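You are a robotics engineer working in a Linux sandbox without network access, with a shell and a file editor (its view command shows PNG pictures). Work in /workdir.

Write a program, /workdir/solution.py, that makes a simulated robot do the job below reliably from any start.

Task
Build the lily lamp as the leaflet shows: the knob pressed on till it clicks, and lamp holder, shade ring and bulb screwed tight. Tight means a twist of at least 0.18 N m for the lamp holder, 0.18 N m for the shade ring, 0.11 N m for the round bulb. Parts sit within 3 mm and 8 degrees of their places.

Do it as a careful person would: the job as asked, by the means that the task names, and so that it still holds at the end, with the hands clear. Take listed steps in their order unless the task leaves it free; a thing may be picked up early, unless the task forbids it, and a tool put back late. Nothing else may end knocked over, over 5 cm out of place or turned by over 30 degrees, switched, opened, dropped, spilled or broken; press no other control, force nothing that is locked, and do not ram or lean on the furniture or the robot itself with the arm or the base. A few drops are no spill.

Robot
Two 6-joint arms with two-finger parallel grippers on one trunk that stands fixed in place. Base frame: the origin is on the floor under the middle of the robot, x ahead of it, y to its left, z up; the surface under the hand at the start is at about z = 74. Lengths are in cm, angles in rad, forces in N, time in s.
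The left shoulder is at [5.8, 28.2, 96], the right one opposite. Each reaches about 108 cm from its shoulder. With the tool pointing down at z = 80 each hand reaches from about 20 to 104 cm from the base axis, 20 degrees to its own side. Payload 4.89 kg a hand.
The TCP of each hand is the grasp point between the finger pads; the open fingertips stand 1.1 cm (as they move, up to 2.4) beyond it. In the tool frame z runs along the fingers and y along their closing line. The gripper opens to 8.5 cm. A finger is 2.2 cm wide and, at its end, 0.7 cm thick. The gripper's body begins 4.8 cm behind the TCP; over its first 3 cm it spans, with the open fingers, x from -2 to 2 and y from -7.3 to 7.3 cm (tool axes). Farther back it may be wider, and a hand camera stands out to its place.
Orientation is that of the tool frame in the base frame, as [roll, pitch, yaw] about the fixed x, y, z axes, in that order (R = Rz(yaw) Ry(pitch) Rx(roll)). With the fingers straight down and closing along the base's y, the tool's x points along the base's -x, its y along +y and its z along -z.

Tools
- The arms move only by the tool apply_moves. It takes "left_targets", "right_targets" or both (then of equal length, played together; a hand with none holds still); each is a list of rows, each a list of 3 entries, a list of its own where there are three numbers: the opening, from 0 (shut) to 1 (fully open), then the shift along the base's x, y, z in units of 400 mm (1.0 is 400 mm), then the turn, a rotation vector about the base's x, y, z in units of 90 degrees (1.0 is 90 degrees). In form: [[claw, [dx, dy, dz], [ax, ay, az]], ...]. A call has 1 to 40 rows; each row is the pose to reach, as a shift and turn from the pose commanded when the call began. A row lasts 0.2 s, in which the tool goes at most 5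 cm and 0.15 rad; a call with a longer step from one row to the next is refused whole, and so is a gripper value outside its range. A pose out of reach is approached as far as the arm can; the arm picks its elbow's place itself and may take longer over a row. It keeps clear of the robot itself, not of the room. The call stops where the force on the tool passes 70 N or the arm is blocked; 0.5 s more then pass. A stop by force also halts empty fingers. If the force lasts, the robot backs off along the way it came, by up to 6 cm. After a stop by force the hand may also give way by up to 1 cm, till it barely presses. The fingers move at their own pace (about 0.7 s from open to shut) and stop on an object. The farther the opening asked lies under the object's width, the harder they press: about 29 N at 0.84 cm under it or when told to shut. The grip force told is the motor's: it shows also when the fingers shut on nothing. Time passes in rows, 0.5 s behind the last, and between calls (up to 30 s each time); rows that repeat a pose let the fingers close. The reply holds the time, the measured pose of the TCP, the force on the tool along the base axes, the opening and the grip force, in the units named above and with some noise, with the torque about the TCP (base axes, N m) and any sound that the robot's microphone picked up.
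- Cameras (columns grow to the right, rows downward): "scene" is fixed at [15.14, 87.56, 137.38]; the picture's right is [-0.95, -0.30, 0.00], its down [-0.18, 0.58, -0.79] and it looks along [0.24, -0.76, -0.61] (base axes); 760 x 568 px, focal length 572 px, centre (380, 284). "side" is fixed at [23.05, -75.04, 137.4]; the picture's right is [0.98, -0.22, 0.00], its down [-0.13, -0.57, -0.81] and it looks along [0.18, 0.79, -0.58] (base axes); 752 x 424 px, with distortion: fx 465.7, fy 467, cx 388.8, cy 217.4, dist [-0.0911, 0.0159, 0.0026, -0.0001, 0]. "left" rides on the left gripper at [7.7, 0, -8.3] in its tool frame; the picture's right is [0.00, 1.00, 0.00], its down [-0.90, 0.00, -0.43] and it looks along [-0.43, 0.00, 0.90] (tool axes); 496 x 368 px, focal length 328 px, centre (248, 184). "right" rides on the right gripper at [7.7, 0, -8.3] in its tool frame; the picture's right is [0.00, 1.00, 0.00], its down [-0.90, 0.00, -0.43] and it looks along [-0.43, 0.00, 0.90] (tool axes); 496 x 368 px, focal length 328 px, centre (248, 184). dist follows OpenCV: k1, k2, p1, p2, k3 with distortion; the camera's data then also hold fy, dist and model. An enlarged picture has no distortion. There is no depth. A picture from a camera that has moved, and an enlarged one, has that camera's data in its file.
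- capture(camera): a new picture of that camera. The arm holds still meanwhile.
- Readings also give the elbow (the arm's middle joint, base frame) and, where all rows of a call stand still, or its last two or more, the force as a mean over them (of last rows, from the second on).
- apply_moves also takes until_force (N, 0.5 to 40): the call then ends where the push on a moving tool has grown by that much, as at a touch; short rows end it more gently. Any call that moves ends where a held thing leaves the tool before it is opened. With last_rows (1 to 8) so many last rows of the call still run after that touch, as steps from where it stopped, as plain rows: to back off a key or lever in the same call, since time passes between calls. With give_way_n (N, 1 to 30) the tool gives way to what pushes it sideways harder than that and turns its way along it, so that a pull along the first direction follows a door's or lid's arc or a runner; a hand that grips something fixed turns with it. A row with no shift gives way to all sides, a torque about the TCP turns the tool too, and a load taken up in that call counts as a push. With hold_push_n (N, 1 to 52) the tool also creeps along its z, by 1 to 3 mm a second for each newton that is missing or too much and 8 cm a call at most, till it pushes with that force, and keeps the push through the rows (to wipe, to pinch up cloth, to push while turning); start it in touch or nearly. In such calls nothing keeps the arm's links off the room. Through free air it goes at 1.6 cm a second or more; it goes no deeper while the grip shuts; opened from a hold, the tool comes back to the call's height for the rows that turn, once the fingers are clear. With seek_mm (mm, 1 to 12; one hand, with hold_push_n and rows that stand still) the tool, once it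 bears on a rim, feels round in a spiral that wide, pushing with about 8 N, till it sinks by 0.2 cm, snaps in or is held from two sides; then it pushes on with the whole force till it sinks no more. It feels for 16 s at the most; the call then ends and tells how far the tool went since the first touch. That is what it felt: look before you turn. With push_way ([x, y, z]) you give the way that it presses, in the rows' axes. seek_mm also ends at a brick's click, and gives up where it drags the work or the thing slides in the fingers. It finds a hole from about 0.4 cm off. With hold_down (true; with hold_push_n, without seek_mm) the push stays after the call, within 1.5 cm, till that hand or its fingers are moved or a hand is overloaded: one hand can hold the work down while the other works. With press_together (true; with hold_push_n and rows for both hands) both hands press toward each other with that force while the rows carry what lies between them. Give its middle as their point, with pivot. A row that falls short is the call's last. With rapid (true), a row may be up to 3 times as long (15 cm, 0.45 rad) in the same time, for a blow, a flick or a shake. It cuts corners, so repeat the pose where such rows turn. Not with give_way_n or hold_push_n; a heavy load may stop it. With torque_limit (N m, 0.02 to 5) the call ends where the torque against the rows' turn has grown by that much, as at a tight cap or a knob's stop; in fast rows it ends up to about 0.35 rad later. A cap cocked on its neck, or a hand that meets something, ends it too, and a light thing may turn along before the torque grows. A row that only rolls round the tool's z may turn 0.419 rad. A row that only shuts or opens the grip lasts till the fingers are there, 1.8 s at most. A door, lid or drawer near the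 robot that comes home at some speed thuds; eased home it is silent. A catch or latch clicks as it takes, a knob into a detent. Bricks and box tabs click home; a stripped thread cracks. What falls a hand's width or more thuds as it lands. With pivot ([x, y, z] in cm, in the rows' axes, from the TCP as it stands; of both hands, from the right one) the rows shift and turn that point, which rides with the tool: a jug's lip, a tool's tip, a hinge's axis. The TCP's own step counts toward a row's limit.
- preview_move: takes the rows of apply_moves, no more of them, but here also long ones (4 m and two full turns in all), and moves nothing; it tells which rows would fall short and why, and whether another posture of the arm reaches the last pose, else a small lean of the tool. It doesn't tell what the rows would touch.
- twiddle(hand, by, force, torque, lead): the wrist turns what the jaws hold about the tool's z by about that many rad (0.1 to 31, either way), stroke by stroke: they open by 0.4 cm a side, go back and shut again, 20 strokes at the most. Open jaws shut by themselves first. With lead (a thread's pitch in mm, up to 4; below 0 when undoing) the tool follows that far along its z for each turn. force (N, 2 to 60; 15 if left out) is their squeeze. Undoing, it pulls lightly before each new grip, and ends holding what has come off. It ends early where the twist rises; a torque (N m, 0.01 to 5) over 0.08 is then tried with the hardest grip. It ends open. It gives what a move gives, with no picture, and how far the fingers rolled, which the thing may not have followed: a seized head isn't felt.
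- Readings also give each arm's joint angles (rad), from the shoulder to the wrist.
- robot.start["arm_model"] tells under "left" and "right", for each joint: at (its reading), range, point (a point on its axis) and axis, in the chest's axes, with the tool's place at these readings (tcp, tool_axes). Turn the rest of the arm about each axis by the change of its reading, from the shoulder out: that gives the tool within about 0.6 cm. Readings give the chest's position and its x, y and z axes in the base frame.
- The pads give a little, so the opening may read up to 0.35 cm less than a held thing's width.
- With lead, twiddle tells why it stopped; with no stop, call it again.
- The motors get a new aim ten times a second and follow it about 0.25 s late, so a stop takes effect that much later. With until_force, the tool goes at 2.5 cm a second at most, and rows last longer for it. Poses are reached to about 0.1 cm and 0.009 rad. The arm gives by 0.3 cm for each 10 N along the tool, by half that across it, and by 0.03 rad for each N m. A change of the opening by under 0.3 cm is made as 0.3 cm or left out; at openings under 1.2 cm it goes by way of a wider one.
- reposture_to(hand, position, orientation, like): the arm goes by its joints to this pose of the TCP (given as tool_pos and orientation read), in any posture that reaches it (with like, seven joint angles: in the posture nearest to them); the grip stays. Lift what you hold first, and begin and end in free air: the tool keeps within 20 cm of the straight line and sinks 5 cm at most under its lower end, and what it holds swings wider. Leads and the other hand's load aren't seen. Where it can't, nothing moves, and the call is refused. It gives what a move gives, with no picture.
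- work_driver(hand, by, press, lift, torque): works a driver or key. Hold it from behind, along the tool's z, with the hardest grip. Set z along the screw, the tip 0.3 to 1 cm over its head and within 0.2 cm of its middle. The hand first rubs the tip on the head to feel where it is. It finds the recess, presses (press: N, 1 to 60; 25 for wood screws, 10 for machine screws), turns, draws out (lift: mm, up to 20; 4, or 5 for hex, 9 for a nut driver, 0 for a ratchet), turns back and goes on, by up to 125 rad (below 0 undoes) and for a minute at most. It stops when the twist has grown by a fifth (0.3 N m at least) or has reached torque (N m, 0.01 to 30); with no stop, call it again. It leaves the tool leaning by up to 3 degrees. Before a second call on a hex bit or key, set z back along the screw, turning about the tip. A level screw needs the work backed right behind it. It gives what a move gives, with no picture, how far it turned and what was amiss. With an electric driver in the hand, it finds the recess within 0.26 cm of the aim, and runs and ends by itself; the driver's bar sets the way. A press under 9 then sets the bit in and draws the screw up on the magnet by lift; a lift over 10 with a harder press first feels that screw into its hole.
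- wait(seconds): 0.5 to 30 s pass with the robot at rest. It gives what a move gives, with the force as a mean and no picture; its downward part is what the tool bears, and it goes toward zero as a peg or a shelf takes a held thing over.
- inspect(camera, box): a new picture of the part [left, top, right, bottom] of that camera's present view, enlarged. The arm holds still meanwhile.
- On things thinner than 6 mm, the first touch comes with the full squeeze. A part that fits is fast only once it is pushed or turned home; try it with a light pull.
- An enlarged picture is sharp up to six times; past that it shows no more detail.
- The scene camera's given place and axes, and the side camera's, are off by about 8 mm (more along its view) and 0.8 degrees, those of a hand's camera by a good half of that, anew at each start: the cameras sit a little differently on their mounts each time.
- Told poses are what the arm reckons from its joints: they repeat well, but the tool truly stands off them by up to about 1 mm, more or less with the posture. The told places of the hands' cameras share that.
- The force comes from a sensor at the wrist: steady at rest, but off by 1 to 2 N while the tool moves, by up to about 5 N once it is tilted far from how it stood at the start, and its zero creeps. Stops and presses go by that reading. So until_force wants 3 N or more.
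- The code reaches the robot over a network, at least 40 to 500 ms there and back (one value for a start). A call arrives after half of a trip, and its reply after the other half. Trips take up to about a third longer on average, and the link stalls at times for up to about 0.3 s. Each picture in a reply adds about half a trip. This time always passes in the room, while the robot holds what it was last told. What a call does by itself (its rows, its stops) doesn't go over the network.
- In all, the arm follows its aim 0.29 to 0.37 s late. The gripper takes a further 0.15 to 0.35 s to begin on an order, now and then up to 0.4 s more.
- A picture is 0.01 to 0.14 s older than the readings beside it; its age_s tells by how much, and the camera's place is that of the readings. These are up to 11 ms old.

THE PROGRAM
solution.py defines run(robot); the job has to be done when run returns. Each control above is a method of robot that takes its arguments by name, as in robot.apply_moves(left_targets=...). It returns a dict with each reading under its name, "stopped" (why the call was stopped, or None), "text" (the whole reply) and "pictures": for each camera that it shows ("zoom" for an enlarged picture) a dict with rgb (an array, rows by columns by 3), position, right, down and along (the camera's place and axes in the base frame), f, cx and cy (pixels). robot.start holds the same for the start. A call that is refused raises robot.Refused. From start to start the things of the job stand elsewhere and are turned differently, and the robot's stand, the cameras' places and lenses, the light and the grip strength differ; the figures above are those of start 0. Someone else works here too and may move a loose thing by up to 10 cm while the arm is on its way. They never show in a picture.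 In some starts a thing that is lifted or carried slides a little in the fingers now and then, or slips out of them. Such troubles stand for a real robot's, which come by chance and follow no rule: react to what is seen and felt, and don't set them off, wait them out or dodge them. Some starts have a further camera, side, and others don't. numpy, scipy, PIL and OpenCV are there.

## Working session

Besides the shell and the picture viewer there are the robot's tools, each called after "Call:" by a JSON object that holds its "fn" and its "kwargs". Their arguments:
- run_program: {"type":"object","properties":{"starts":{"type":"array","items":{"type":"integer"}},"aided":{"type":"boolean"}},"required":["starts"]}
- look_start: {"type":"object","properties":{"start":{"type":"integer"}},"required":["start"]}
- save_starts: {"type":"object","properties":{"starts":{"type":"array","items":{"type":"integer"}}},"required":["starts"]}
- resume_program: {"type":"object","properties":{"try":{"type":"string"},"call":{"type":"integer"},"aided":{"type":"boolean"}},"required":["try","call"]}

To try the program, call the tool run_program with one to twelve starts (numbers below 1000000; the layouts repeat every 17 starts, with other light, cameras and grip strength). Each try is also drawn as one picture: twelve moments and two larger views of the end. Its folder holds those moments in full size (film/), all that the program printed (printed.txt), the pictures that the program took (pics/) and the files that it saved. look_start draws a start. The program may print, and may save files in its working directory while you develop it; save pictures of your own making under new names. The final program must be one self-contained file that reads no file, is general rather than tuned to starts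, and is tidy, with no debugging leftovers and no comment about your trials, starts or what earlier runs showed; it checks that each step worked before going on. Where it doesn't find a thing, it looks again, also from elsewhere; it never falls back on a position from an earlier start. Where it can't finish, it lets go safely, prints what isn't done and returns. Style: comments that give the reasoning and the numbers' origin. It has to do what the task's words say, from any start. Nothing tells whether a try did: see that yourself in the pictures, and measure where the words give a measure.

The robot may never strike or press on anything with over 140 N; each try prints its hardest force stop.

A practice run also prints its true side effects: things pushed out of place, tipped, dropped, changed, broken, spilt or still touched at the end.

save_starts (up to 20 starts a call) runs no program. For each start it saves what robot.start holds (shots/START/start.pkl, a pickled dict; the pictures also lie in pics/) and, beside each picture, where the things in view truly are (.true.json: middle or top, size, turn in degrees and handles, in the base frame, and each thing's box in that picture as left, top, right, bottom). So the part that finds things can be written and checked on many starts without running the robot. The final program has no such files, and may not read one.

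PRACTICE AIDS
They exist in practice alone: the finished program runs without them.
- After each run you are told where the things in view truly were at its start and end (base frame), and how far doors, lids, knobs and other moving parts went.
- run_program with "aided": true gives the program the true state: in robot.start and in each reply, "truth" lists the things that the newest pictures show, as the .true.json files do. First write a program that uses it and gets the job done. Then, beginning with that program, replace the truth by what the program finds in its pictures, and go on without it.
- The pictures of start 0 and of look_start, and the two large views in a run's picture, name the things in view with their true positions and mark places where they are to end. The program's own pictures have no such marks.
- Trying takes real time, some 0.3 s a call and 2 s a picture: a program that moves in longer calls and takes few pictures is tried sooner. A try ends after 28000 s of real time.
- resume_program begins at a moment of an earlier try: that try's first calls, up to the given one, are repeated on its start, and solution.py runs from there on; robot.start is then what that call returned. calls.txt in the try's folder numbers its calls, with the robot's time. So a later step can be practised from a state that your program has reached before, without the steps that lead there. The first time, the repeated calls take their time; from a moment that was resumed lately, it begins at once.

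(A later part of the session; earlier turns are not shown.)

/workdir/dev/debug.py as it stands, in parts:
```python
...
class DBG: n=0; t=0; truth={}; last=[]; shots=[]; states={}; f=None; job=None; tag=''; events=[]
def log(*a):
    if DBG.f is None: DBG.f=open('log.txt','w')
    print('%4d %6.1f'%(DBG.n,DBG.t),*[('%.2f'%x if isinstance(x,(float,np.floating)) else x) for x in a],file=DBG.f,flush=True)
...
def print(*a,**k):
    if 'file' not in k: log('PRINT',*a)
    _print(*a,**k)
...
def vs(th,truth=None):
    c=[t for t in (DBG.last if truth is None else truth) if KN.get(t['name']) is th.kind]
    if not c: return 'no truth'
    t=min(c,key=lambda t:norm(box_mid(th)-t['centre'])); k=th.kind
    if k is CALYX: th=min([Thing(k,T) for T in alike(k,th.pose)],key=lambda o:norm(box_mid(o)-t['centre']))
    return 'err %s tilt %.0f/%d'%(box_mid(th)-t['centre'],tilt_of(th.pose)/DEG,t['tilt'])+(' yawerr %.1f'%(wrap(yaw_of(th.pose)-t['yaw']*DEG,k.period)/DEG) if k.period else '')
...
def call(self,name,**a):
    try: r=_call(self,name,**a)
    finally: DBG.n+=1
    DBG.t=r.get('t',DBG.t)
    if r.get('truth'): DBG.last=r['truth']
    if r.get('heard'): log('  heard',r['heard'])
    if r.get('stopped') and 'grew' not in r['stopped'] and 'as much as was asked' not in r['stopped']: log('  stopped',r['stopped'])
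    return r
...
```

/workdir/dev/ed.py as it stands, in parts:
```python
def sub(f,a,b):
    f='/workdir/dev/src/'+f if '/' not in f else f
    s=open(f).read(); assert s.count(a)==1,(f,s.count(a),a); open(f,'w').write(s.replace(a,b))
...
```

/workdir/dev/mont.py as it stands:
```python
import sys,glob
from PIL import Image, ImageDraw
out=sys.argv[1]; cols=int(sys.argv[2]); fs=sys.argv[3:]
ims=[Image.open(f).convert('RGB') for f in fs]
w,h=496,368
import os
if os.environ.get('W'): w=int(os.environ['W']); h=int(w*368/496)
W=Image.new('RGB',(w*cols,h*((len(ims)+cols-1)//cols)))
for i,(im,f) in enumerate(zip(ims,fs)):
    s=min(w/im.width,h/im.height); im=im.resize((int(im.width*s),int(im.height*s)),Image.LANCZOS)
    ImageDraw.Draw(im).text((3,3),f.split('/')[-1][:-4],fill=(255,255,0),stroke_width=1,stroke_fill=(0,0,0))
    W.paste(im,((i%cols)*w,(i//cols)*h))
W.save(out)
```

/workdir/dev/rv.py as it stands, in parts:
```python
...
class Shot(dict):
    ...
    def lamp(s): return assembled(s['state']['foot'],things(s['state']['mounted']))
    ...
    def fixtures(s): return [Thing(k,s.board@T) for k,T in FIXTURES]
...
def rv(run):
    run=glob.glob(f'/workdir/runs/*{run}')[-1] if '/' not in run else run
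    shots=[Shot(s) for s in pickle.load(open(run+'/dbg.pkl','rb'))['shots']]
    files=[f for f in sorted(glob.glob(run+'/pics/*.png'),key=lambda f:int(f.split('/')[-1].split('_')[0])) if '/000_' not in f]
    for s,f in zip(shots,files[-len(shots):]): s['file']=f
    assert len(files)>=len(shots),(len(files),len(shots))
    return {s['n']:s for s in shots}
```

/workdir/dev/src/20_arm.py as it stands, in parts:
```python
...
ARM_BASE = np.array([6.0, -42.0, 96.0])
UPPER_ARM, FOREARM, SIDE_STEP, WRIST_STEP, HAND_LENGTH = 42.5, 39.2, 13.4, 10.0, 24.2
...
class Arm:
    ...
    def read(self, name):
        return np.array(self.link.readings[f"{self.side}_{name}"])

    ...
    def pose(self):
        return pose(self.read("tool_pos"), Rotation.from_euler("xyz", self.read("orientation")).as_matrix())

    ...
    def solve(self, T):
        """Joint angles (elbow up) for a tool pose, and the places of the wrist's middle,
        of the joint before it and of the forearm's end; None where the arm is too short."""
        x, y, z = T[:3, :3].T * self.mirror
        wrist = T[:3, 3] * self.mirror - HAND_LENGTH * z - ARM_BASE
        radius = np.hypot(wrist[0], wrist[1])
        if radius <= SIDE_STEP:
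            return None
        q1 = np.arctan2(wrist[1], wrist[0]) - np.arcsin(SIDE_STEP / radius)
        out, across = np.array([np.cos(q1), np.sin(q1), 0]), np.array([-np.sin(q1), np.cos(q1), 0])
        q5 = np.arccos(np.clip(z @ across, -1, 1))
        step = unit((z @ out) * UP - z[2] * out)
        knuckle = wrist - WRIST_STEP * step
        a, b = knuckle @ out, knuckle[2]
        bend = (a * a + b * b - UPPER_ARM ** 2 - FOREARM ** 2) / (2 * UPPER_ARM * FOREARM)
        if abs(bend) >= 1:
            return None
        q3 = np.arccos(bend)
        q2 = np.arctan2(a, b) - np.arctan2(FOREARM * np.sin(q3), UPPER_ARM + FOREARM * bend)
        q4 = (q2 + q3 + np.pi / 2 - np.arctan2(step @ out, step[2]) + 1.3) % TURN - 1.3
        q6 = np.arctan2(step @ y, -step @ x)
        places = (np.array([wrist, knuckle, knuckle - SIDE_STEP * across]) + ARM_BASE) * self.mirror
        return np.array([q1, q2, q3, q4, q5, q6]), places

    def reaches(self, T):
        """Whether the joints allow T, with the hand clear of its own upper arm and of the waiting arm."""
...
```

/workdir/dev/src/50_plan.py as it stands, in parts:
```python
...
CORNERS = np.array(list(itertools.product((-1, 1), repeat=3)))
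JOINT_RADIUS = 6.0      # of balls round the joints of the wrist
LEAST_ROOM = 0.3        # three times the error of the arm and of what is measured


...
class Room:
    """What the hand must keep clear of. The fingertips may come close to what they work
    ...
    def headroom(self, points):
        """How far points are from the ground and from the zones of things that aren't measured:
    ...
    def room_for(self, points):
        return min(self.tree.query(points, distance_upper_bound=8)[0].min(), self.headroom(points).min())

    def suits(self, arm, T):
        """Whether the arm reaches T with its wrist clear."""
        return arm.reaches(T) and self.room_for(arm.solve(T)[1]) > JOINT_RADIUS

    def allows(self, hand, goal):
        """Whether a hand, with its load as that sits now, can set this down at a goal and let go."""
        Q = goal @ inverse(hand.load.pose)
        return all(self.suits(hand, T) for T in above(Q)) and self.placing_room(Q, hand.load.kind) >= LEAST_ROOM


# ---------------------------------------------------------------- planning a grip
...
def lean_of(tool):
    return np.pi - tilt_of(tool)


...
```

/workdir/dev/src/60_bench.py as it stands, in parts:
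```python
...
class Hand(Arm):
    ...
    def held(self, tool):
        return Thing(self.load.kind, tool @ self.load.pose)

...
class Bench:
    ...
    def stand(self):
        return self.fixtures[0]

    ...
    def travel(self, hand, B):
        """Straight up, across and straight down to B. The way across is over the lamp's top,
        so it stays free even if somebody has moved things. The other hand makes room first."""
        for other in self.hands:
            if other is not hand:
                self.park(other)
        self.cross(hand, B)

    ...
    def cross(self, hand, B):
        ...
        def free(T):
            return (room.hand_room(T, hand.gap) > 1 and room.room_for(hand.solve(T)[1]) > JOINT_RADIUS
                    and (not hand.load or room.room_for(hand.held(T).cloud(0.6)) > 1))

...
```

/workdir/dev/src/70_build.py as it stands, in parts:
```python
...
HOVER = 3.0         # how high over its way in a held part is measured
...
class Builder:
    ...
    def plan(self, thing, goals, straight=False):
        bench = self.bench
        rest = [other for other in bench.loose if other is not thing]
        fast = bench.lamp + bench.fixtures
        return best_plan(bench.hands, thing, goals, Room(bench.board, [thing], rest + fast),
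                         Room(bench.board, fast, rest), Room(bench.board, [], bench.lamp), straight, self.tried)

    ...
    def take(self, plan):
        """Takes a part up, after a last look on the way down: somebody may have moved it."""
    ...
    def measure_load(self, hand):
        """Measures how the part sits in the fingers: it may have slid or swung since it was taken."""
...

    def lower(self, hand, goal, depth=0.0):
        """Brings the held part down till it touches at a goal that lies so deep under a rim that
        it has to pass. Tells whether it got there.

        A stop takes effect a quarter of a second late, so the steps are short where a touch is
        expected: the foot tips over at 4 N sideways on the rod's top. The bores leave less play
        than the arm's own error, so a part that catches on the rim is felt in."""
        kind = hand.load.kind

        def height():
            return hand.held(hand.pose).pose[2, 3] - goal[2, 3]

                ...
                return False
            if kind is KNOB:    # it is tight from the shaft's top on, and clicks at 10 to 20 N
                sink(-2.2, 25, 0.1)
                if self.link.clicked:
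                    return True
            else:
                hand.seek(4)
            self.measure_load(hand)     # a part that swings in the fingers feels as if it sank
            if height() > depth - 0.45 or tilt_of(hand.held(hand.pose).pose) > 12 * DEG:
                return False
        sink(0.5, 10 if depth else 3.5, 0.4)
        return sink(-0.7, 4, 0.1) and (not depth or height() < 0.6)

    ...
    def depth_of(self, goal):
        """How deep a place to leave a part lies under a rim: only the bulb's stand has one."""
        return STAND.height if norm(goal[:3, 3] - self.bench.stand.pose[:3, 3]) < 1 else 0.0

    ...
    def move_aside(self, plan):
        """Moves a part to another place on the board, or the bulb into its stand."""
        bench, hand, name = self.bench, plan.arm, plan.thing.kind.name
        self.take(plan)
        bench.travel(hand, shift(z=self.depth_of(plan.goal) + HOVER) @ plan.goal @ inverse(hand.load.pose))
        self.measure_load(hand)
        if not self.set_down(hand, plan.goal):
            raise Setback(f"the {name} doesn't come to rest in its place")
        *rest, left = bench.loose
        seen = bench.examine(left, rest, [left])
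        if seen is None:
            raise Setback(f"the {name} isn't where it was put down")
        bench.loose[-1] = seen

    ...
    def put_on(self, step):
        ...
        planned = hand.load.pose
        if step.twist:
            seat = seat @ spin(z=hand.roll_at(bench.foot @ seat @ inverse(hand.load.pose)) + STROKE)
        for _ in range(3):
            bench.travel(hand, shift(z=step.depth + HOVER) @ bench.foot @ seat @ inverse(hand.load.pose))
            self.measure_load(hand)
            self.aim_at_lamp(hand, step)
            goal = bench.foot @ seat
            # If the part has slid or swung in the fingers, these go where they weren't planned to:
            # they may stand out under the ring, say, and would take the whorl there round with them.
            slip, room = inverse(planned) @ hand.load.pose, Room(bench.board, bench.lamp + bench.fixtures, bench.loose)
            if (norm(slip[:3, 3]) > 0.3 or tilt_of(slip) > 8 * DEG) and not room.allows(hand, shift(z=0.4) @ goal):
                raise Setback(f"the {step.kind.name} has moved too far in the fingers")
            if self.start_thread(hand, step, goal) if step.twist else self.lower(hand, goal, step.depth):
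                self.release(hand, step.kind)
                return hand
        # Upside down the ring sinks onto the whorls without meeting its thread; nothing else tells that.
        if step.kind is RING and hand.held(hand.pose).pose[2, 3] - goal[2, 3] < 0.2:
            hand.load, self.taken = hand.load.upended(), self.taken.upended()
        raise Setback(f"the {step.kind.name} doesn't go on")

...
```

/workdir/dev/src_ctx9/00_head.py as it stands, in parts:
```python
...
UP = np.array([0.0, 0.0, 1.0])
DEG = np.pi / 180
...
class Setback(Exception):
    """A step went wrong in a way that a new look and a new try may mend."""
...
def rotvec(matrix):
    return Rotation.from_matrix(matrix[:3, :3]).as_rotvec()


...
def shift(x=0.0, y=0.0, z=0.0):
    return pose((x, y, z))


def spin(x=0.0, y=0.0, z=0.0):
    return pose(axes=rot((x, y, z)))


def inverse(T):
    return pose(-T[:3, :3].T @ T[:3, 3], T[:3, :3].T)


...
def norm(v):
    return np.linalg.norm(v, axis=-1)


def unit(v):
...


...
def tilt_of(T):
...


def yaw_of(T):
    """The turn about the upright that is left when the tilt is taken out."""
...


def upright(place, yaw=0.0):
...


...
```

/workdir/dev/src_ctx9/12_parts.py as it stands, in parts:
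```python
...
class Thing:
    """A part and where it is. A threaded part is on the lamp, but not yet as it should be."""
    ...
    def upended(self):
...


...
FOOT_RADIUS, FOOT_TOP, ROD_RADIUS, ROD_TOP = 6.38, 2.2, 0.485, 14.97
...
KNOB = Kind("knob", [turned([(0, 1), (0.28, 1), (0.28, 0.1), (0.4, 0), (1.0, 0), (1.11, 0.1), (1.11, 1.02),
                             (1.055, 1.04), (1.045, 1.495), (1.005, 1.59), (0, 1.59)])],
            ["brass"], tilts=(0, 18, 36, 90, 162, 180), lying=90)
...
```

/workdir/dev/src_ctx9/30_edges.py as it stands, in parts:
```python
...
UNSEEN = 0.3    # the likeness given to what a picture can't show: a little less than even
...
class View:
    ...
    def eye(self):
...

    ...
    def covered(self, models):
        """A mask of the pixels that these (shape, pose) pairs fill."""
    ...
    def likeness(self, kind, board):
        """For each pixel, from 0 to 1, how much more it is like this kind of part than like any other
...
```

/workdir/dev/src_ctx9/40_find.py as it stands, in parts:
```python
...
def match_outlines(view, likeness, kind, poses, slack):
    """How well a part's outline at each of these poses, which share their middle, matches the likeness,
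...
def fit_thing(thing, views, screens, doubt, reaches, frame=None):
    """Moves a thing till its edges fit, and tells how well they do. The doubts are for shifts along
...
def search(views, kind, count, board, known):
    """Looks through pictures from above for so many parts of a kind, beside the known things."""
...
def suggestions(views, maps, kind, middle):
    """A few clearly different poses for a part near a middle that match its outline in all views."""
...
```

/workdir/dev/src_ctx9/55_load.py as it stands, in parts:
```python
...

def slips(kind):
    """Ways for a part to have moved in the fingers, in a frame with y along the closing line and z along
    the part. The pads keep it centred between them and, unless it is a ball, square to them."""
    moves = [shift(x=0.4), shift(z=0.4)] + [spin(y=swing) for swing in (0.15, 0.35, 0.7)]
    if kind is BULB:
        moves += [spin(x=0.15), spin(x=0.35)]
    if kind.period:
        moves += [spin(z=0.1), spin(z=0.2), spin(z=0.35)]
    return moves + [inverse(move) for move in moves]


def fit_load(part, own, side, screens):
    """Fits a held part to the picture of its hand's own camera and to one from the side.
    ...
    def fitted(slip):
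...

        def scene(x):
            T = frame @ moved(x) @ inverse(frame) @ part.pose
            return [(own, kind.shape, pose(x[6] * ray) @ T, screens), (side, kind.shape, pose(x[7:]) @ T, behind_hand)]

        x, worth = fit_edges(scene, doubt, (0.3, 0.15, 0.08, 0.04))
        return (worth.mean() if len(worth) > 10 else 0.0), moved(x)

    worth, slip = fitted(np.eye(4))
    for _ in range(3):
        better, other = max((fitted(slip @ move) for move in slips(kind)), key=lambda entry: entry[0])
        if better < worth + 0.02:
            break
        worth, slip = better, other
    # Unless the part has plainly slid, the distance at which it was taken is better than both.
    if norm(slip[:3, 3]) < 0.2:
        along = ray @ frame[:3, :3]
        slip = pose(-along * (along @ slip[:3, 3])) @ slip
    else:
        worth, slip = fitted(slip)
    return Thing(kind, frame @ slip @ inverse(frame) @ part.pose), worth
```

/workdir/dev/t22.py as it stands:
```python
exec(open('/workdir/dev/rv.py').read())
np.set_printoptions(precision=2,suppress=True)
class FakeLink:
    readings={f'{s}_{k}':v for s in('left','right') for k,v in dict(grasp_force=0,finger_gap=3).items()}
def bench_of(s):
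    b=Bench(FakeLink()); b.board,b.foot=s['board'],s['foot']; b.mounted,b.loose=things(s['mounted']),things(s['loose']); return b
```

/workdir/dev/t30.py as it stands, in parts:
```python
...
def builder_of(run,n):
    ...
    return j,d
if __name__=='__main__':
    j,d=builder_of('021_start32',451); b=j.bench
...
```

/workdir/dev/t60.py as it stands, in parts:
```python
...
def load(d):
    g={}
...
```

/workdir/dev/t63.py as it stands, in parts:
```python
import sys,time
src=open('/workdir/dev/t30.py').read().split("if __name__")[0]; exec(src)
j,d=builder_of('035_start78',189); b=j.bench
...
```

```bash
cd /workdir; export OMP_NUM_THREADS=1; grep -n -B6 "hardest press" runs/025_start42/log.txt | cut -c1-260; cat > dev/t64.py <<'E'
import sys,time,json
src=open('/workdir/dev/t30.py').read().split("if __name__")[0]; exec(src)
def report(h,T,b):
    q,places=h.solve(T); print(' tool',T[:3,3],lean_of(T)/DEG,q)
    out=np.array([np.cos(q[0]),np.sin(q[0]),0]); elbow=(ARM_BASE+UPPER_ARM*(np.sin(q[1])*out+np.cos(q[1])*UP))*h.mirror
    cloud=np.vstack([t.cloud() for t in b.lamp])
    for name,a,c in(('forearm',elbow,places[2]),('wrist1',places[2],places[1]),('wrist2',places[1],places[0])):
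        share=((cloud-a)@(c-a))/norm(c-a); dist=norm(cloud-a-np.clip(share,0,norm(c-a))[:,None]*unit(c-a)); i=dist.argmin()
        print('   ',name,a,c,round(dist[i],1),'at',round(share[i],1),'of',round(norm(c-a),1),cloud[i],'off',cloud[i]-c)
j,d=builder_of('037_start84',543); b=j.bench; h=b.hands[0]; L=d['states'][543]['loads']['left'][1]
goal=b.stand.pose
s=[s for s in d['shots'] if s['n']<=539][-1]; T0=s['poses']['left'][0]
# the goal's turn is the plan's
L0=s['state']['loads']['left'][1]; goal=upright(goal[:3,3],yaw_of(T0@L0))
report(h,shift(z=2.2)@goal@inverse(L),b)
j,d=builder_of('037_start90',562); b=j.bench; h=b.hands[0]
s=[s for s in d['shots'] if s['n']<=581][-1]; report(h,s['poses']['left'][0],b)
E
python dev/t64.py
```

```text
323- 477 1205.1   took gap 3.84
324- 479 1210.8     fit measure_load worth 0.74 shift [-0.06 -0.03 -0.04] turn [ 0.68 -0.36 -0.94]
325- 479 1210.8   load moved [ 0.02 -0.04  0.01] [0.22 0.96 0.71] old err [0.01 0.03 0.05] tilt 1/0 new err [-0.02  0.07  0.04] tilt 0/0
326- 481 1214.8     feel False [-2.48  3.5   0.4 ] bottom [-15.51 -25.06   1.99] F [-0.8 -0.7  2. ] 
327- 482 1217.8     feel True [-1.19  3.5   0.1 ] bottom [-15.5  -25.01   1.19] F [-0.5 -0.7  2.2] 
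328- 483 1222.7   stopped stopped in row 3 (left hand): it sank and bears again, or is held from two sides; the commanded pose is now the measured one
329: 483 1222.7     seek None [4] bottom [-15.48 -24.95   0.01] F [-1.2 -1.   2.3] hardest press of base, trunk or arm so far: 60 N | stopped in row 3 (left hand): it sank and bears again, or is held from two sides; the commanded pose is now the measured one
 tool [ 33.25 -19.62  82.66] 27.350150573789428 [ 0.85  0.57  1.94  2.9   1.29 -0.15]
    forearm [ 21.05  24.81 131.83] [ 36.42   7.24 100.34] 6.9 at 46.0 of 39.2 [40.08  4.51 95.15] off [ 3.66 -2.73 -5.19]
    wrist1 [ 36.42   7.24 100.34] [ 26.34  -1.58 100.34] 6.9 at -1.0 of 13.4 [40.08  4.51 95.15] off [13.74  6.09 -5.19]
    wrist2 [ 26.34  -1.58 100.34] [ 32.42  -8.54 104.16] 14.6 at 4.9 of 10.0 [40.05 -0.53 93.3 ] off [  7.63   8.01 -10.86]
 tool [ 28.88 -24.27  80.65] 30.53461507985 [0.86 0.68 1.68 2.4  1.04 2.  ]
    forearm [ 23.45  21.58 128.94] [ 41.41   0.58 101.13] 6.6 at 39.0 of 39.2 [37.46  3.45 96.65] off [-3.95  2.87 -4.48]
    wrist1 [ 41.41   0.58 101.13] [ 31.22  -8.13 101.13] 4.6 at 5.4 of 13.4 [37.85 -3.59 96.65] off [ 6.62  4.54 -4.48]
    wrist2 [ 31.22  -8.13 101.13] [ 37.72 -15.72 101.49] 9.2 at 0.7 of 10.0 [37.85 -3.6  96.65] off [ 0.14 12.12 -4.84]
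```

View /workdir/start0/pics/000_scene.png

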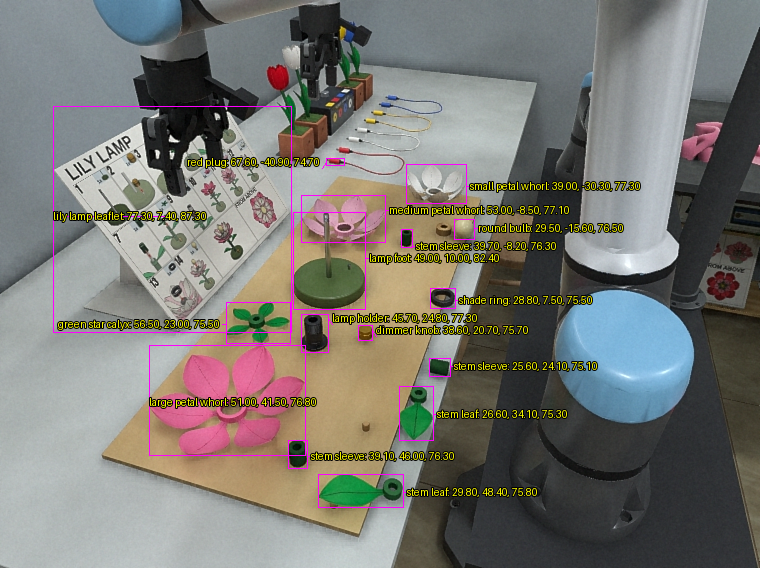

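```bash
cd /workdir; export OMP_NUM_THREADS=1; cat dev/rv.py | head -40; ls runs/037_start88/pics | awk -F_ '$1>=60 && $1<=68 || $1>=124 && $1<=153 || $1>=260 && $1<=267' | grep png | tr '\n' ' '
```

```text
# review helpers: python -i or exec; rv(run) -> shots with views
import glob,sys,pickle,time,json
for f in sorted(glob.glob('/workdir/dev/src/*.py')): exec(compile(open(f).read(),f,'exec'))
exec(open('/workdir/dev/vis.py').read())
_s=open('/workdir/dev/debug.py').read()
exec(_s[_s.index('KN='):_s.index('class DBG')]); exec(_s[_s.index('def box_mid'):_s.index('_call=Link.call')])
def things(l): return [Thing(KINDS[n],T) for n,T in l]
class Shot(dict):
    def view(s):
        cam=Camera(); vars(cam).update(s['state']['cams'][s['side']])
        rgb=cv2.imread(s['file'])[...,::-1]
        return View(cam,dict(rgb=rgb,f=s['f'],cx=s['c'][0],cy=s['c'][1]),s['tool'],s['gap'])
    @property
    def lamp(s): return assembled(s['state']['foot'],things(s['state']['mounted']))
    @property
    def loose(s): return things(s['state']['loose'])
    @property
    def board(s): return s['state']['board']
    @property
    def fixtures(s): return [Thing(k,s.board@T) for k,T in FIXTURES]
    @property
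    def held(s):
        l=s['state']['loads'][s['side']]; return l and Thing(KINDS[l[0]],s['tool']@l[1])
def rv(run):
    run=glob.glob(f'/workdir/runs/*{run}')[-1] if '/' not in run else run
    shots=[Shot(s) for s in pickle.load(open(run+'/dbg.pkl','rb'))['shots']]
    files=[f for f in sorted(glob.glob(run+'/pics/*.png'),key=lambda f:int(f.split('/')[-1].split('_')[0])) if '/000_' not in f]
    for s,f in zip(shots,files[-len(shots):]): s['file']=f
    assert len(files)>=len(shots),(len(files),len(shots))
    return {s['n']:s for s in shots}
061_right.png 065_zoom.png 068_zoom.png 124_zoom.png 126_zoom.png 129_zoom.png 131_zoom.png 134_zoom.png 137_zoom.png 139_zoom.png 141_zoom.png 143_zoom.png 146_zoom.png 149_zoom.png 261_zoom.png 263_zoom.png 265_zoom.png 267_zoom.png 
```

```bash
cd /workdir; export OMP_NUM_THREADS=1; cat > dev/t65.py <<'E'
exec(open('/workdir/dev/rv.py').read())
S=rv('037_start88'); ks=[n for n in S if 60<n<=67 or 123<n<=153 or 260<n<=266]
print([(n,S[n]['tag'],S[n]['file'].split('/')[-1]) for n in ks])
open('/tmp/files','w').write(' '.join(S[n]['file'] for n in ks if S[n]['tag']!='aim_at_lamp'))
E
python dev/t65.py; W=330 python dev/mont.py v/k88.png 4 $(cat /tmp/files)
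```

```text
[(61, 'examine', '080_zoom.png'), (63, 'examine', '083_zoom.png'), (65, 'examine', '085_zoom.png'), (67, 'examine', '088_zoom.png'), (125, 'measure_load', '155_zoom.png'), (127, 'side_view', '157_zoom.png'), (129, 'aim_at_lamp', '159_zoom.png'), (134, 'measure_load', '165_zoom.png'), (136, 'side_view', '167_zoom.png'), (140, 'measure_load', '172_zoom.png'), (142, 'side_view', '174_zoom.png'), (144, 'aim_at_lamp', '176_zoom.png'), (149, 'measure_load', '182_zoom.png'), (151, 'side_view', '184_zoom.png'), (261, 'survey', '304_right.png'), (264, 'examine', '307_zoom.png'), (266, 'examine', '309_zoom.png')]
```

View /workdir/v/k88.png

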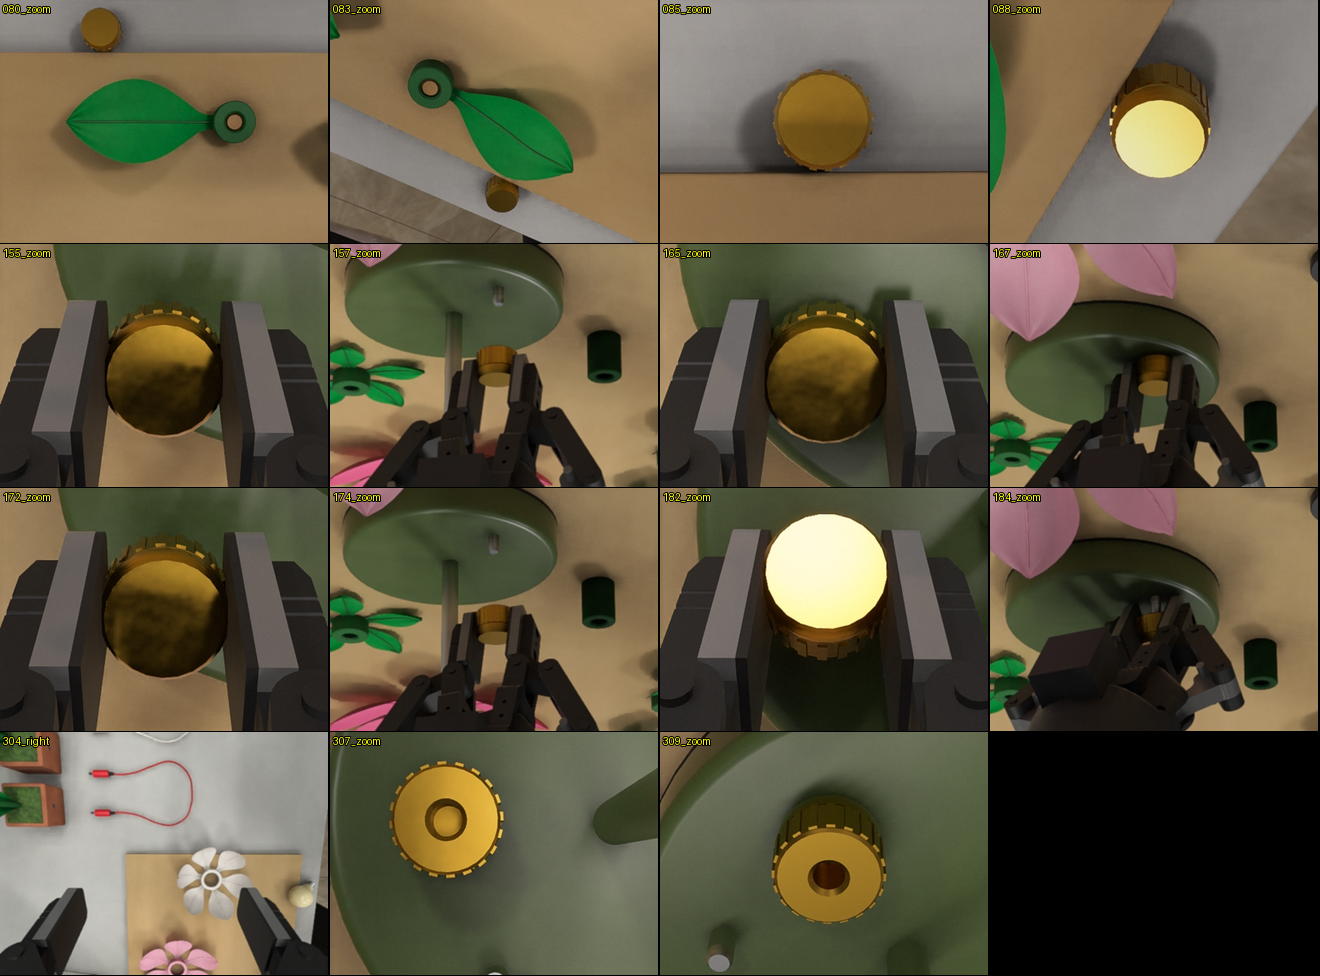

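```bash
cd /workdir; export OMP_NUM_THREADS=1; cat > dev/t66.py <<'E'
exec(open('/workdir/dev/rv.py').read())
np.set_printoptions(precision=2,suppress=True)
S=rv('037_start88')
def show(ns,guess):
    views=[S[n].view for n in ns]; s=S[ns[0]]; board=s.board; kind=guess.kind
    on_foot=int(norm((guess.middle-s.lamp[0].pose[:3,3])[:2])<FOOT_RADIUS)
    screens=[o.model for o in s.lamp[on_foot:]+s.fixtures+[t for t in s.loose if norm(t.middle-guess.middle)>1.5]]
    maps=[np.where(v.covered(screens),UNSEEN,v.likeness(kind,board)) for v in views]
    for g in suggestions(views,maps,kind,guess.middle):
      for gg in (g,g.upended()):
        f,w=fit_thing(gg,views,screens,(0.5,0.5,0.5,0.2,0.2,0.2),(0.6,0.3,0.15,0.08,0.05))
        o=np.mean([match_outlines(v,m,kind,f.pose[None],0.15)[0][0] for v,m in zip(views,maps)])
        print('  ',gg is g,round(tilt_of(gg.pose)/DEG),'->',round(tilt_of(f.pose)/DEG),'worth %.2f outline %.2f'%(w,o),vs(f,s['truth']))
show((264,266),Thing(KNOB,pose((46.44,9.3,74.9))))
show((65,67),Thing(KNOB,pose((27.37,30.96,74.0))))
# load fits
for a,b in((125,127),(134,136),(140,142),(149,151)):
    own,side=S[a].view,S[b].view; part=S[a].held; s=S[a]
    screens=[t.model for t in s.lamp+s.fixtures[:1]]
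    r,w=fit_load(part,own,side,screens); print(a,'fit %.2f'%w,vs(r,S[b]['truth']))
    t=[t for t in S[b]['truth'] if 'knob' in t['name']][0]
    p2=Thing(KNOB,shift(*(t['centre']-part.middle))@part.pose); r,w=fit_load(p2,own,side,screens); print('   from truth %.2f'%w,vs(r,S[b]['truth']))
E
python dev/t66.py; for r in runs/03[57]_* runs/028_*; do grep -A40 "== mount 0" $r/log.txt | sed '/== mount 1/q' | grep "fit_load worth" | awk '{printf "%s ",$NF}'; echo -n "| "; done
```

```text
   True 36 -> 2 worth 0.75 outline 0.90 err [ 0.04 -0.    0.22] tilt 2/180
   False 144 -> 178 worth 0.71 outline 0.91 err [ 0.05 -0.03  0.08] tilt 178/180
   True 36 -> 4 worth 0.74 outline 0.90 err [0.03 0.   0.27] tilt 4/180
   False 144 -> 177 worth 0.69 outline 0.91 err [ 0.06 -0.01  0.1 ] tilt 177/180
   True 162 -> 179 worth 0.71 outline 0.91 err [ 0.05 -0.01  0.08] tilt 179/180
   False 18 -> 5 worth 0.74 outline 0.90 err [0.03 0.01 0.27] tilt 5/180
   True 18 -> 5 worth 0.75 outline 0.90 err [0.03 0.01 0.27] tilt 5/180
   False 162 -> 180 worth 0.71 outline 0.91 err [ 0.05 -0.01  0.08] tilt 180/180
   True 162 -> 180 worth 0.71 outline 0.91 err [ 0.05 -0.01  0.08] tilt 180/180
   False 18 -> 3 worth 0.74 outline 0.90 err [ 0.04 -0.    0.24] tilt 3/180
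   True 0 -> 1 worth 0.75 outline 0.75 err [-0.   -0.01 -0.02] tilt 1/0
   False 180 -> 176 worth 0.54 outline 0.74 err [ 0.03 -0.04  0.01] tilt 176/0
   True 180 -> 176 worth 0.54 outline 0.74 err [ 0.03 -0.04  0.01] tilt 176/0
   False 0 -> 1 worth 0.75 outline 0.75 err [-0.   -0.01 -0.02] tilt 1/0
   True 36 -> 1 worth 0.75 outline 0.75 err [-0.01  0.01 -0.04] tilt 1/0
   False 144 -> 175 worth 0.48 outline 0.75 err [-0.02  0.03 -0.3 ] tilt 175/0
   True 36 -> 1 worth 0.75 outline 0.75 err [ 0.   -0.02 -0.01] tilt 1/0
   False 144 -> 174 worth 0.53 outline 0.73 err [ 0.04 -0.05  0.04] tilt 174/0
   True 36 -> 2 worth 0.75 outline 0.75 err [ 0.03 -0.   -0.01] tilt 2/0
   False 144 -> 176 worth 0.53 outline 0.74 err [ 0.04 -0.04  0.01] tilt 176/0
125 fit 0.74 err [-0.05 -0.02 -0.05] tilt 0/0
   from truth 0.72 err [-0.04 -0.   -0.  ] tilt 0/0
134 fit 0.54 err [ 0.13 -0.34 -0.67] tilt 1/1
   from truth 0.64 err [ 0.05 -0.01  0.01] tilt 1/1
140 fit 0.52 err [ 0.09 -0.22 -0.17] tilt 17/1
   from truth 0.74 err [ 0.01  0.04 -0.01] tilt 0/1
149 fit 0.60 err [-0.06  0.25 -0.9 ] tilt 2/19
   from truth 0.72 err [-0.02  0.16 -0.  ] tilt 1/19
0.72 | 0.79 | 0.74 | 0.80 0.80 | 0.77 | 0.77 | 0.73 | 0.81 | 0.77 | 0.69 | 0.70 | 0.77 | 0.74 0.54 0.52 0.60 0.65 0.84 0.83 0.61 0.67 0.69 0.64 0.36 0.58 0.56 0.61 0.63 0.70 | 0.76 | 0.78 | 0.74 | 0.74 0.72 | 0.75 | | | | | | | | grep: runs/028_start61/log.txt: No such file or directory
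grep: runs/028_start62/log.txt: No such file or directory
grep: runs/028_start63/log.txt: No such file or directory
grep: runs/028_start64/log.txt: No such file or directory
grep: runs/028_start65/log.txt: No such file or directory
grep: runs/028_start66/log.txt: No such file or directory
grep: runs/028_start67/log.txt: No such file or directory
```

```bash
cd /workdir; export OMP_NUM_THREADS=1; cat > dev/t67.py <<'E'
exec(open('/workdir/dev/rv.py').read())
np.set_printoptions(precision=2,suppress=True)
S=rv('037_start88')
_fe=fit_edges
def fit_edges(*a):
    x,w=_fe(*a); print('     x',x,'n',len(w),'worth %.2f'%w.mean()); return x,w
a,b=134,136
own,side=S[a].view,S[b].view; part=S[a].held; s=S[a]
screens=[t.model for t in s.lamp+s.fixtures[:1]]
print([ (m[:3,3],rotvec(m)) for m in slips(KNOB)])
r,w=fit_load(part,own,side,screens); print(a,'fit %.2f'%w,vs(r,S[b]['truth']))
print([t for t in S[b]['truth'] if 'knob' in t['name']],part.middle)
E
python dev/t67.py | cut -c1-420 | head -40
```

```text
[(array([0.4, 0. , 0. ]), array([0., 0., 0.])), (array([0. , 0. , 0.4]), array([0., 0., 0.])), (array([0., 0., 0.]), array([0.  , 0.15, 0.  ])), (array([0., 0., 0.]), array([0.  , 0.35, 0.  ])), (array([0., 0., 0.]), array([0. , 0.7, 0. ])), (array([-0.4,  0. ,  0. ]), array([0., 0., 0.])), (array([ 0. ,  0. , -0.4]), array([0., 0., 0.])), (array([0., 0., 0.]), array([ 0.  , -0.15,  0.  ])), (array([0., 0., 0.]), arr
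     x [ 0.3  -0.   -0.32 -0.    0.02 -0.02  0.09 -0.11 -0.01 -0.03] n 188 worth 0.54
     x [-0.39 -0.   -0.04 -0.    0.   -0.03  0.07 -0.11  0.01  0.01] n 186 worth 0.54
     x [-0.   -0.   -0.4  -0.    0.01 -0.02  0.09 -0.11 -0.01 -0.03] n 186 worth 0.54
     x [ 0.01 -0.   -0.01 -0.   -0.13 -0.03  0.06 -0.12  0.   -0.  ] n 182 worth 0.53
     x [-0.17 -0.    0.1  -0.   -0.07 -0.04 -0.05 -0.09  0.   -0.  ] n 190 worth 0.52
     x [ 0.04 -0.   -0.12  0.   -0.34  0.   -0.34 -0.1  -0.03 -0.06] n 176 worth 0.48
     x [ 0.28  0.    0.02  0.   -0.02  0.02 -0.59 -0.08 -0.05 -0.1 ] n 188 worth 0.61
     x [ 0.15 -0.   -0.05  0.    0.04 -0.03 -0.27 -0.12 -0.03 -0.05] n 154 worth 0.53
     x [ 0.01  0.   -0.04 -0.    0.13 -0.03  0.06 -0.11 -0.   -0.  ] n 191 worth 0.54
     x [ 0.05 -0.   -0.21 -0.    0.06 -0.01 -0.28 -0.08 -0.03 -0.06] n 207 worth 0.56
     x [ 0.27 -0.01  0.34 -0.    0.26  0.02  0.19 -0.02  0.03  0.06] n 276 worth 0.51
     x [-0.27 -0.01 -0.06 -0.    0.01  0.02  0.09 -0.11  0.01  0.01] n 189 worth 0.55
     x [ 0.11 -0.01 -0.42 -0.    0.02  0.02  0.11 -0.11 -0.01 -0.03] n 190 worth 0.55
     x [ 0.12 -0.   -0.01 -0.   -0.11 -0.03  0.05 -0.11  0.   -0.01] n 183 worth 0.53
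     x [-0.05 -0.    0.12 -0.   -0.05 -0.03 -0.05 -0.1   0.   -0.  ] n 193 worth 0.53
     x [ 0.15 -0.   -0.07  0.   -0.33  0.05 -0.35 -0.11 -0.04 -0.07] n 176 worth 0.51
     x [ 0.37 -0.    0.02 -0.    0.02 -0.03 -0.68 -0.07 -0.06 -0.11] n 203 worth 0.65
     x [ 0.13 -0.01  0.32 -0.    0.01  0.02  0.06 -0.12  0.01  0.02] n 189 worth 0.55
     x [ 0.12 -0.   -0.08 -0.    0.14 -0.06  0.05 -0.11 -0.   -0.01] n 192 worth 0.54
     x [ 0.17 -0.    0.04  0.    0.08  0.   -0.09 -0.1  -0.01 -0.02] n 205 worth 0.54
     x [ 0.36 -0.    0.27 -0.    0.28  0.06  0.16 -0.01  0.03  0.05] n 236 worth 0.53
     x [-0.24 -0.   -0.07 -0.    0.   -0.02  0.07 -0.11  0.    0.  ] n 186 worth 0.54
     x [-0.03 -0.   -0.18 -0.   -0.07 -0.03 -0.31 -0.08 -0.03 -0.06] n 193 worth 0.57
     x [ 0.15  0.   -0.02 -0.   -0.12 -0.03  0.08 -0.12  0.   -0.  ] n 182 worth 0.53
     x [-0.02 -0.    0.12 -0.   -0.07 -0.03 -0.05 -0.09 -0.   -0.01] n 191 worth 0.52
     x [ 0.17  0.01 -0.05  0.   -0.34  0.01 -0.35 -0.1  -0.04 -0.07] n 179 worth 0.50
     x [ 0.4  -0.    0.   -0.   -0.   -0.02 -0.68 -0.07 -0.06 -0.11] n 203 worth 0.66
     x [ 0.16 -0.    0.31 -0.   -0.   -0.02  0.04 -0.11  0.01  0.02] n 188 worth 0.54
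     x [ 0.14  0.   -0.09  0.    0.13 -0.01  0.05 -0.11 -0.   -0.01] n 193 worth 0.54
     x [ 0.18  0.    0.03 -0.    0.07 -0.01 -0.1  -0.09 -0.01 -0.02] n 204 worth 0.54
     x [ 0.25 -0.01  0.31 -0.    0.23  0.1  -0.42 -0.1  -0.01 -0.04] n 270 worth 0.52
     x [ 0.15  0.   -0.06 -0.    0.   -0.02  0.07 -0.11  0.   -0.01] n 185 worth 0.54
134 fit 0.54 err [ 0.13 -0.34 -0.67] tilt 1/1
[{'name': 'dimmer knob', 'centre': [46.4, 6.6, 78.0], 'size': [2.2, 2.2, 1.6], 'yaw': -107.0, 'tilt': 1, 'foot_top_z': [77.2, 78.9]}] [46.45  6.55 77.66]
```

```bash
cd /workdir; export OMP_NUM_THREADS=1; cat > dev/t68.py <<'E'
exec(open('/workdir/dev/rv.py').read())
np.set_printoptions(precision=2,suppress=True)
src=open('/workdir/dev/src/55_load.py').read()
new=src.replace("for move in slips(kind)), key","for move in slips(kind) + [pose(far * along) for far in (-0.8, -0.4, 0.4, 0.8)]), key").replace("    worth, slip = fitted(np.eye(4))\n","    along = ray @ frame[:3, :3]\n    worth, slip = fitted(np.eye(4))\n")
old_fit=fit_load; exec(new); new_fit=fit_load
S=rv('037_start88'); ns=sorted(S)
for a,b in zip(ns,ns[1:]):
    if S[a]['tag']=='measure_load':
        own,side=S[a].view,S[b].view; part=S[a].held; s=S[a]
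        screens=[t.model for t in s.lamp+s.fixtures[:1]]
        print(a,'start',vs(part,S[b]['truth']))
        for f in(old_fit,new_fit):
            r,w=f(part,own,side,screens); print('    fit %.2f'%w,vs(r,S[b]['truth']))
E
python dev/t68.py
```

```text
125 start err [-0.04 -0.   -0.06] tilt 0/0
    fit 0.74 err [-0.05 -0.02 -0.05] tilt 0/0
    fit 0.74 err [-0.05 -0.02 -0.05] tilt 0/0
134 start err [ 0.05 -0.05 -0.34] tilt 0/1
    fit 0.54 err [ 0.13 -0.34 -0.67] tilt 1/1
    fit 0.65 err [0.04 0.03 0.13] tilt 1/1
140 start err [ 0.12 -0.3  -0.7 ] tilt 0/1
    fit 0.52 err [ 0.09 -0.22 -0.17] tilt 17/1
    fit 0.72 err [0.02 0.06 0.02] tilt 0/1
149 start err [ 0.2  -0.38 -0.91] tilt 0/19
    fit 0.60 err [-0.06  0.25 -0.9 ] tilt 2/19
    fit 0.69 err [-0.07  0.28 -0.06] tilt 2/19
286 start err [-0.06  0.01  0.28] tilt 0/178
    fit 0.65 err [-0.01  0.04  0.25] tilt 12/178
    fit 0.65 err [-0.01  0.04  0.25] tilt 12/178
295 start err [ 0.01  0.   -1.15] tilt 0/171
    fit 0.84 err [ 0.11  0.04 -0.03] tilt 15/171
    fit 0.84 err [ 0.11  0.04 -0.03] tilt 15/171
300 start err [-0.05 -0.04 -0.04] tilt 0/174
    fit 0.83 err [-0.01 -0.03 -0.04] tilt 2/174
    fit 0.83 err [-0.01 -0.03 -0.04] tilt 2/174
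433 start err [ 0.05 -0.05  0.25] tilt 0/175
    fit 0.61 err [0.01 0.   0.21] tilt 12/175
    fit 0.61 err [0.01 0.   0.21] tilt 12/175
442 start err [ 0.04 -0.14 -0.58] tilt 0/178
    fit 0.67 err [-0.02 -0.02  0.4 ] tilt 7/178
    fit 0.67 err [ 0.   -0.08  0.32] tilt 14/178
447 start err [-0.01 -0.12  0.46] tilt 0/171
    fit 0.69 err [-0.01 -0.15  0.46] tilt 4/171
    fit 0.69 err [-0.01 -0.15  0.46] tilt 4/171
580 start err [ 0.04 -0.04  0.32] tilt 0/178
    fit 0.64 err [-0.05 -0.03  0.22] tilt 4/178
    fit 0.64 err [-0.05 -0.03  0.22] tilt 4/178
589 start err [ 0.08 -0.07 -1.43] tilt 0/179
    fit 0.36 err [ 0.62 -0.05 -1.42] tilt 9/179
    fit 0.66 err [-0.2  -0.03  0.38] tilt 25/179
691 start err [ 0.12 -0.12 -0.04] tilt 0/180
    fit 0.58 err [0.08 0.08 0.29] tilt 14/180
    fit 0.58 err [0.08 0.08 0.29] tilt 14/180
700 start err [ 0.03 -0.07  0.25] tilt 0/167
    fit 0.56 err [ 0.13 -0.35  0.11] tilt 12/167
    fit 0.56 err [ 0.13 -0.35  0.11] tilt 12/167
705 start err [ 0.19 -0.29 -0.01] tilt 0/155
    fit 0.61 err [ 0.17 -0.26 -0.02] tilt 3/155
    fit 0.61 err [ 0.17 -0.26 -0.02] tilt 3/155
714 start err [ 0.27 -0.69 -0.59] tilt 0/143
    fit 0.63 err [ 0.03 -0.04  0.4 ] tilt 17/143
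    fit 0.64 err [ 0.02 -0.05  0.46] tilt 16/143
719 start err [ 0.11 -0.08  0.37] tilt 0/161
    fit 0.70 err [ 0.11 -0.06  0.38] tilt 1/161
    fit 0.70 err [ 0.11 -0.06  0.38] tilt 1/161
```

```bash
cd /workdir; export OMP_NUM_THREADS=1; python - <<'E'
exec(open('/workdir/dev/ed.py').read())
# slides along the ray
sub('55_load.py','''def slips(kind):
    """Ways for a part to have moved in the fingers, in a frame with y along the closing line and z along
    the part. The pads keep it centred between them and, unless it is a ball, square to them."""
    moves = [shift(x=0.4), shift(z=0.4)] + [spin(y=swing) for swing in (0.15, 0.35, 0.7)]
''','''def slips(kind, sight):
    """Ways for a part to have moved in the fingers, in a frame with y along the closing line and z along
    the part. The pads keep it centred between them and, unless it is a ball, square to them. A slide
    along the hand camera's line of sight shows least, so it is tried at two lengths."""
    moves = [shift(x=0.4), shift(z=0.4), pose(0.4 * sight), pose(0.8 * sight)]
    moves += [spin(y=swing) for swing in (0.15, 0.35, 0.7)]
''')
sub('55_load.py','''    worth, slip = fitted(np.eye(4))
''','''    sight = ray @ frame[:3, :3]
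    worth, slip = fitted(np.eye(4))
''')
sub('55_load.py','in slips(kind))','in slips(kind, sight))')
sub('55_load.py','''        along = ray @ frame[:3, :3]
        slip = pose(-along * (along @ slip[:3, 3])) @ slip''','''        slip = pose(-sight * (sight @ slip[:3, 3])) @ slip''')
# forearm
sub('20_arm.py','''        """Joint angles (elbow up) for a tool pose, and the places of the wrist's middle,
        of the joint before it and of the forearm's end; None where the arm is too short."""''','''        """Joint angles (elbow up) for a tool pose, and the places of the wrist's middle, of the
        joint before it, of the forearm's end and of the elbow; None where the arm is too short."""''')
sub('20_arm.py','''        places = (np.array([wrist, knuckle, knuckle - SIDE_STEP * across]) + ARM_BASE) * self.mirror
''','''        elbow = UPPER_ARM * (np.sin(q2) * out + np.cos(q2) * UP)
        places = (np.array([wrist, knuckle, knuckle - SIDE_STEP * across, elbow]) + ARM_BASE) * self.mirror
''')
sub('50_plan.py','''JOINT_RADIUS = 6.0      # of balls round the joints of the wrist
''','''JOINT_RADIUS = 6.0      # of balls round the joints of the wrist
ARM_ROOM = 9.0          # round the axes of wrist and forearm, whose housings reach out by up to 7 cm
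''')
sub('50_plan.py','''        return min(self.tree.query(points, distance_upper_bound=8)[0].min(), self.headroom(points).min())

    def suits(self, arm, T):
        """Whether the arm reaches T with its wrist clear."""
        return arm.reaches(T) and self.room_for(arm.solve(T)[1]) > JOINT_RADIUS
''','''        return min(self.tree.query(points, distance_upper_bound=8)[0].min(), self.headroom(points).min())

    def clears(self, arm, T):
        """Whether wrist and forearm are clear with the tool at T."""
        joints = arm.solve(T)[1]
        axes = np.linspace(joints[:-1], joints[1:], 7).reshape(-1, 3)
        return (self.headroom(joints[:-1]).min() > JOINT_RADIUS
                and self.tree.query(axes, distance_upper_bound=ARM_ROOM)[0].min() >= ARM_ROOM)

    def suits(self, arm, T):
        return arm.reaches(T) and self.clears(arm, T)
''')
sub('60_bench.py','''room.room_for(hand.solve(T)[1]) > JOINT_RADIUS''','''room.clears(hand, T)''')
# slip check shared
sub('70_build.py','''            # If the part has slid or swung in the fingers, these go where they weren't planned to:
            # they may stand out under the ring, say, and would take the whorl there round with them.
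            slip, room = inverse(planned) @ hand.load.pose, Room(bench.board, bench.lamp + bench.fixtures, bench.loose)
            if (norm(slip[:3, 3]) > 0.3 or tilt_of(slip) > 8 * DEG) and not room.allows(hand, shift(z=0.4) @ goal):
                raise Setback(f"the {step.kind.name} has moved too far in the fingers")
''','''            self.check_slip(hand, planned, goal)
''')
sub('70_build.py','''    def lower(self, hand, goal, depth=0.0):''','''    def check_slip(self, hand, planned, goal):
        """If the part has slid or swung in the fingers, hand and arm go where they weren't planned to.
        The fingers may stand out under the ring, say, and would take the whorl there round with them."""
        bench, slip = self.bench, inverse(planned) @ hand.load.pose
        room = Room(bench.board, bench.lamp + bench.fixtures, bench.loose)
        if (norm(slip[:3, 3]) > 0.3 or tilt_of(slip) > 5 * DEG) and not room.allows(hand, shift(z=0.4) @ goal):
            raise Setback(f"the {hand.load.kind.name} has moved too far in the fingers")

    def lower(self, hand, goal, depth=0.0):''')
sub('70_build.py','''        self.take(plan)
        bench.travel(hand, shift(z=self.depth_of(plan.goal) + HOVER) @ plan.goal @ inverse(hand.load.pose))
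        self.measure_load(hand)
''','''        self.take(plan)
        planned = hand.load.pose
        bench.travel(hand, shift(z=self.depth_of(plan.goal) + HOVER) @ plan.goal @ inverse(planned))
        self.measure_load(hand)
        self.check_slip(hand, planned, plan.goal)
''')
sub('70_build.py','''            if height() > depth - 0.45 or tilt_of(hand.held(hand.pose).pose) > 12 * DEG:
                return False
''','''            entered = height() < depth - 0.45 and tilt_of(hand.held(hand.pose).pose) < 12 * DEG
            if kind is KNOB or not entered:     # the knob is pressed home after the fingers have let go
                return entered
''')
sub('/workdir/dev/debug.py','''    if r.get('heard'):''','''    m=__import__('re').search(r'arm so far: (\\d+) N',r.get('text',''))
    if m and m.group(1)!=getattr(DBG,'hit',None): DBG.hit=m.group(1); log('  Error ARM HIT',m.group(0))
    if r.get('heard'):''')
E
grep -n "solve(" dev/src/*.py dev/dry.py | cut -c1-170
cat > dev/t69.py <<'E'
exec(open('/workdir/dev/rv.py').read())
np.set_printoptions(precision=2,suppress=True)
import re
for run in sorted(glob.glob('/workdir/runs/03[257]_*')):
    S=rv(run)
    for l in open(run+'/log.txt'):
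        m=re.match(r'\s*(\d+) .*examine knob \[.*\] -> \[(.*?)\] tilt (\d+)',l)
        if not m: continue
        n=int(m.group(1)); ns=[k for k in S if k<=n][-2:]; mid=np.array(m.group(2).split(),float)
        views=[S[k].view for k in ns]; s=S[ns[0]]
        t=[t for t in S[ns[1]]['truth'] if 'knob' in t['name']]
        if not t or 45<t[0]['tilt']<135: continue
        on_foot=int(norm((mid-s.lamp[0].pose[:3,3])[:2])<FOOT_RADIUS)
        screens=[o.model for o in s.lamp[on_foot:]+s.fixtures+[t for t in s.loose if norm(t.middle-mid)>1.5]]
        g=Thing(KNOB,pose(mid-KNOB.shape.middle))
        w=[fit_thing(gg,views,screens,(0.5,0.5,0.5,0.2,0.2,0.2),(0.3,0.15,0.08,0.05))[1] for gg in(g,g.upended())]
        print(run[-11:],n,t[0]['tilt'],'%.2f %.2f  gap %.2f'%(w[0],w[1],w[0]-w[1]))
E
python dev/t69.py | awk '{print $3,$NF}' | sort -n -k2 | tr '\n' ';'
```

```text
dev/src/20_arm.py:61:    def solve(self, T):
dev/src/20_arm.py:88:        found = self.solve(T)
dev/src/20_arm.py:96:        found = self.solve(T)
dev/src/20_arm.py:126:        if self.solve(A) is None or self.solve(B) is None:
dev/src/20_arm.py:134:            return self.rolled(T, first + u * (last - first)) if self.solve(T) else None
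dev/src/20_arm.py:150:        swing = self.solve(easy) and self.arc(low, self.rolled(easy, self.roll_at(T)))
dev/src/30_edges.py:213:            x = x + np.linalg.solve(J.T @ (J * weight[:, None]) + np.diag(doubt ** -2),
dev/src/40_find.py:189:    poses = about_middle(kind, axes, np.linalg.solve(normal, pull[..., None])[..., 0])    # where the rays meet
dev/src/50_plan.py:76:        joints = arm.solve(T)[1]
dev/dry.py:12:        q=[s.solve(T) for T in bad]
180 0.02;180 0.02;180 0.03;180 0.05;0 0.14;0 0.16;0 0.17;0 0.17;0 0.17;0 0.18;0 0.18;0 0.18;0 0.19;0 0.19;0 0.19;0 0.19;0 0.19;0 0.19;0 0.20;0 0.20;0 0.21;0 0.21;0 0.21;0 0.21;0 0.21;0 0.22;0 0.23;0 0.23;0 0.23;29 0.30;
```

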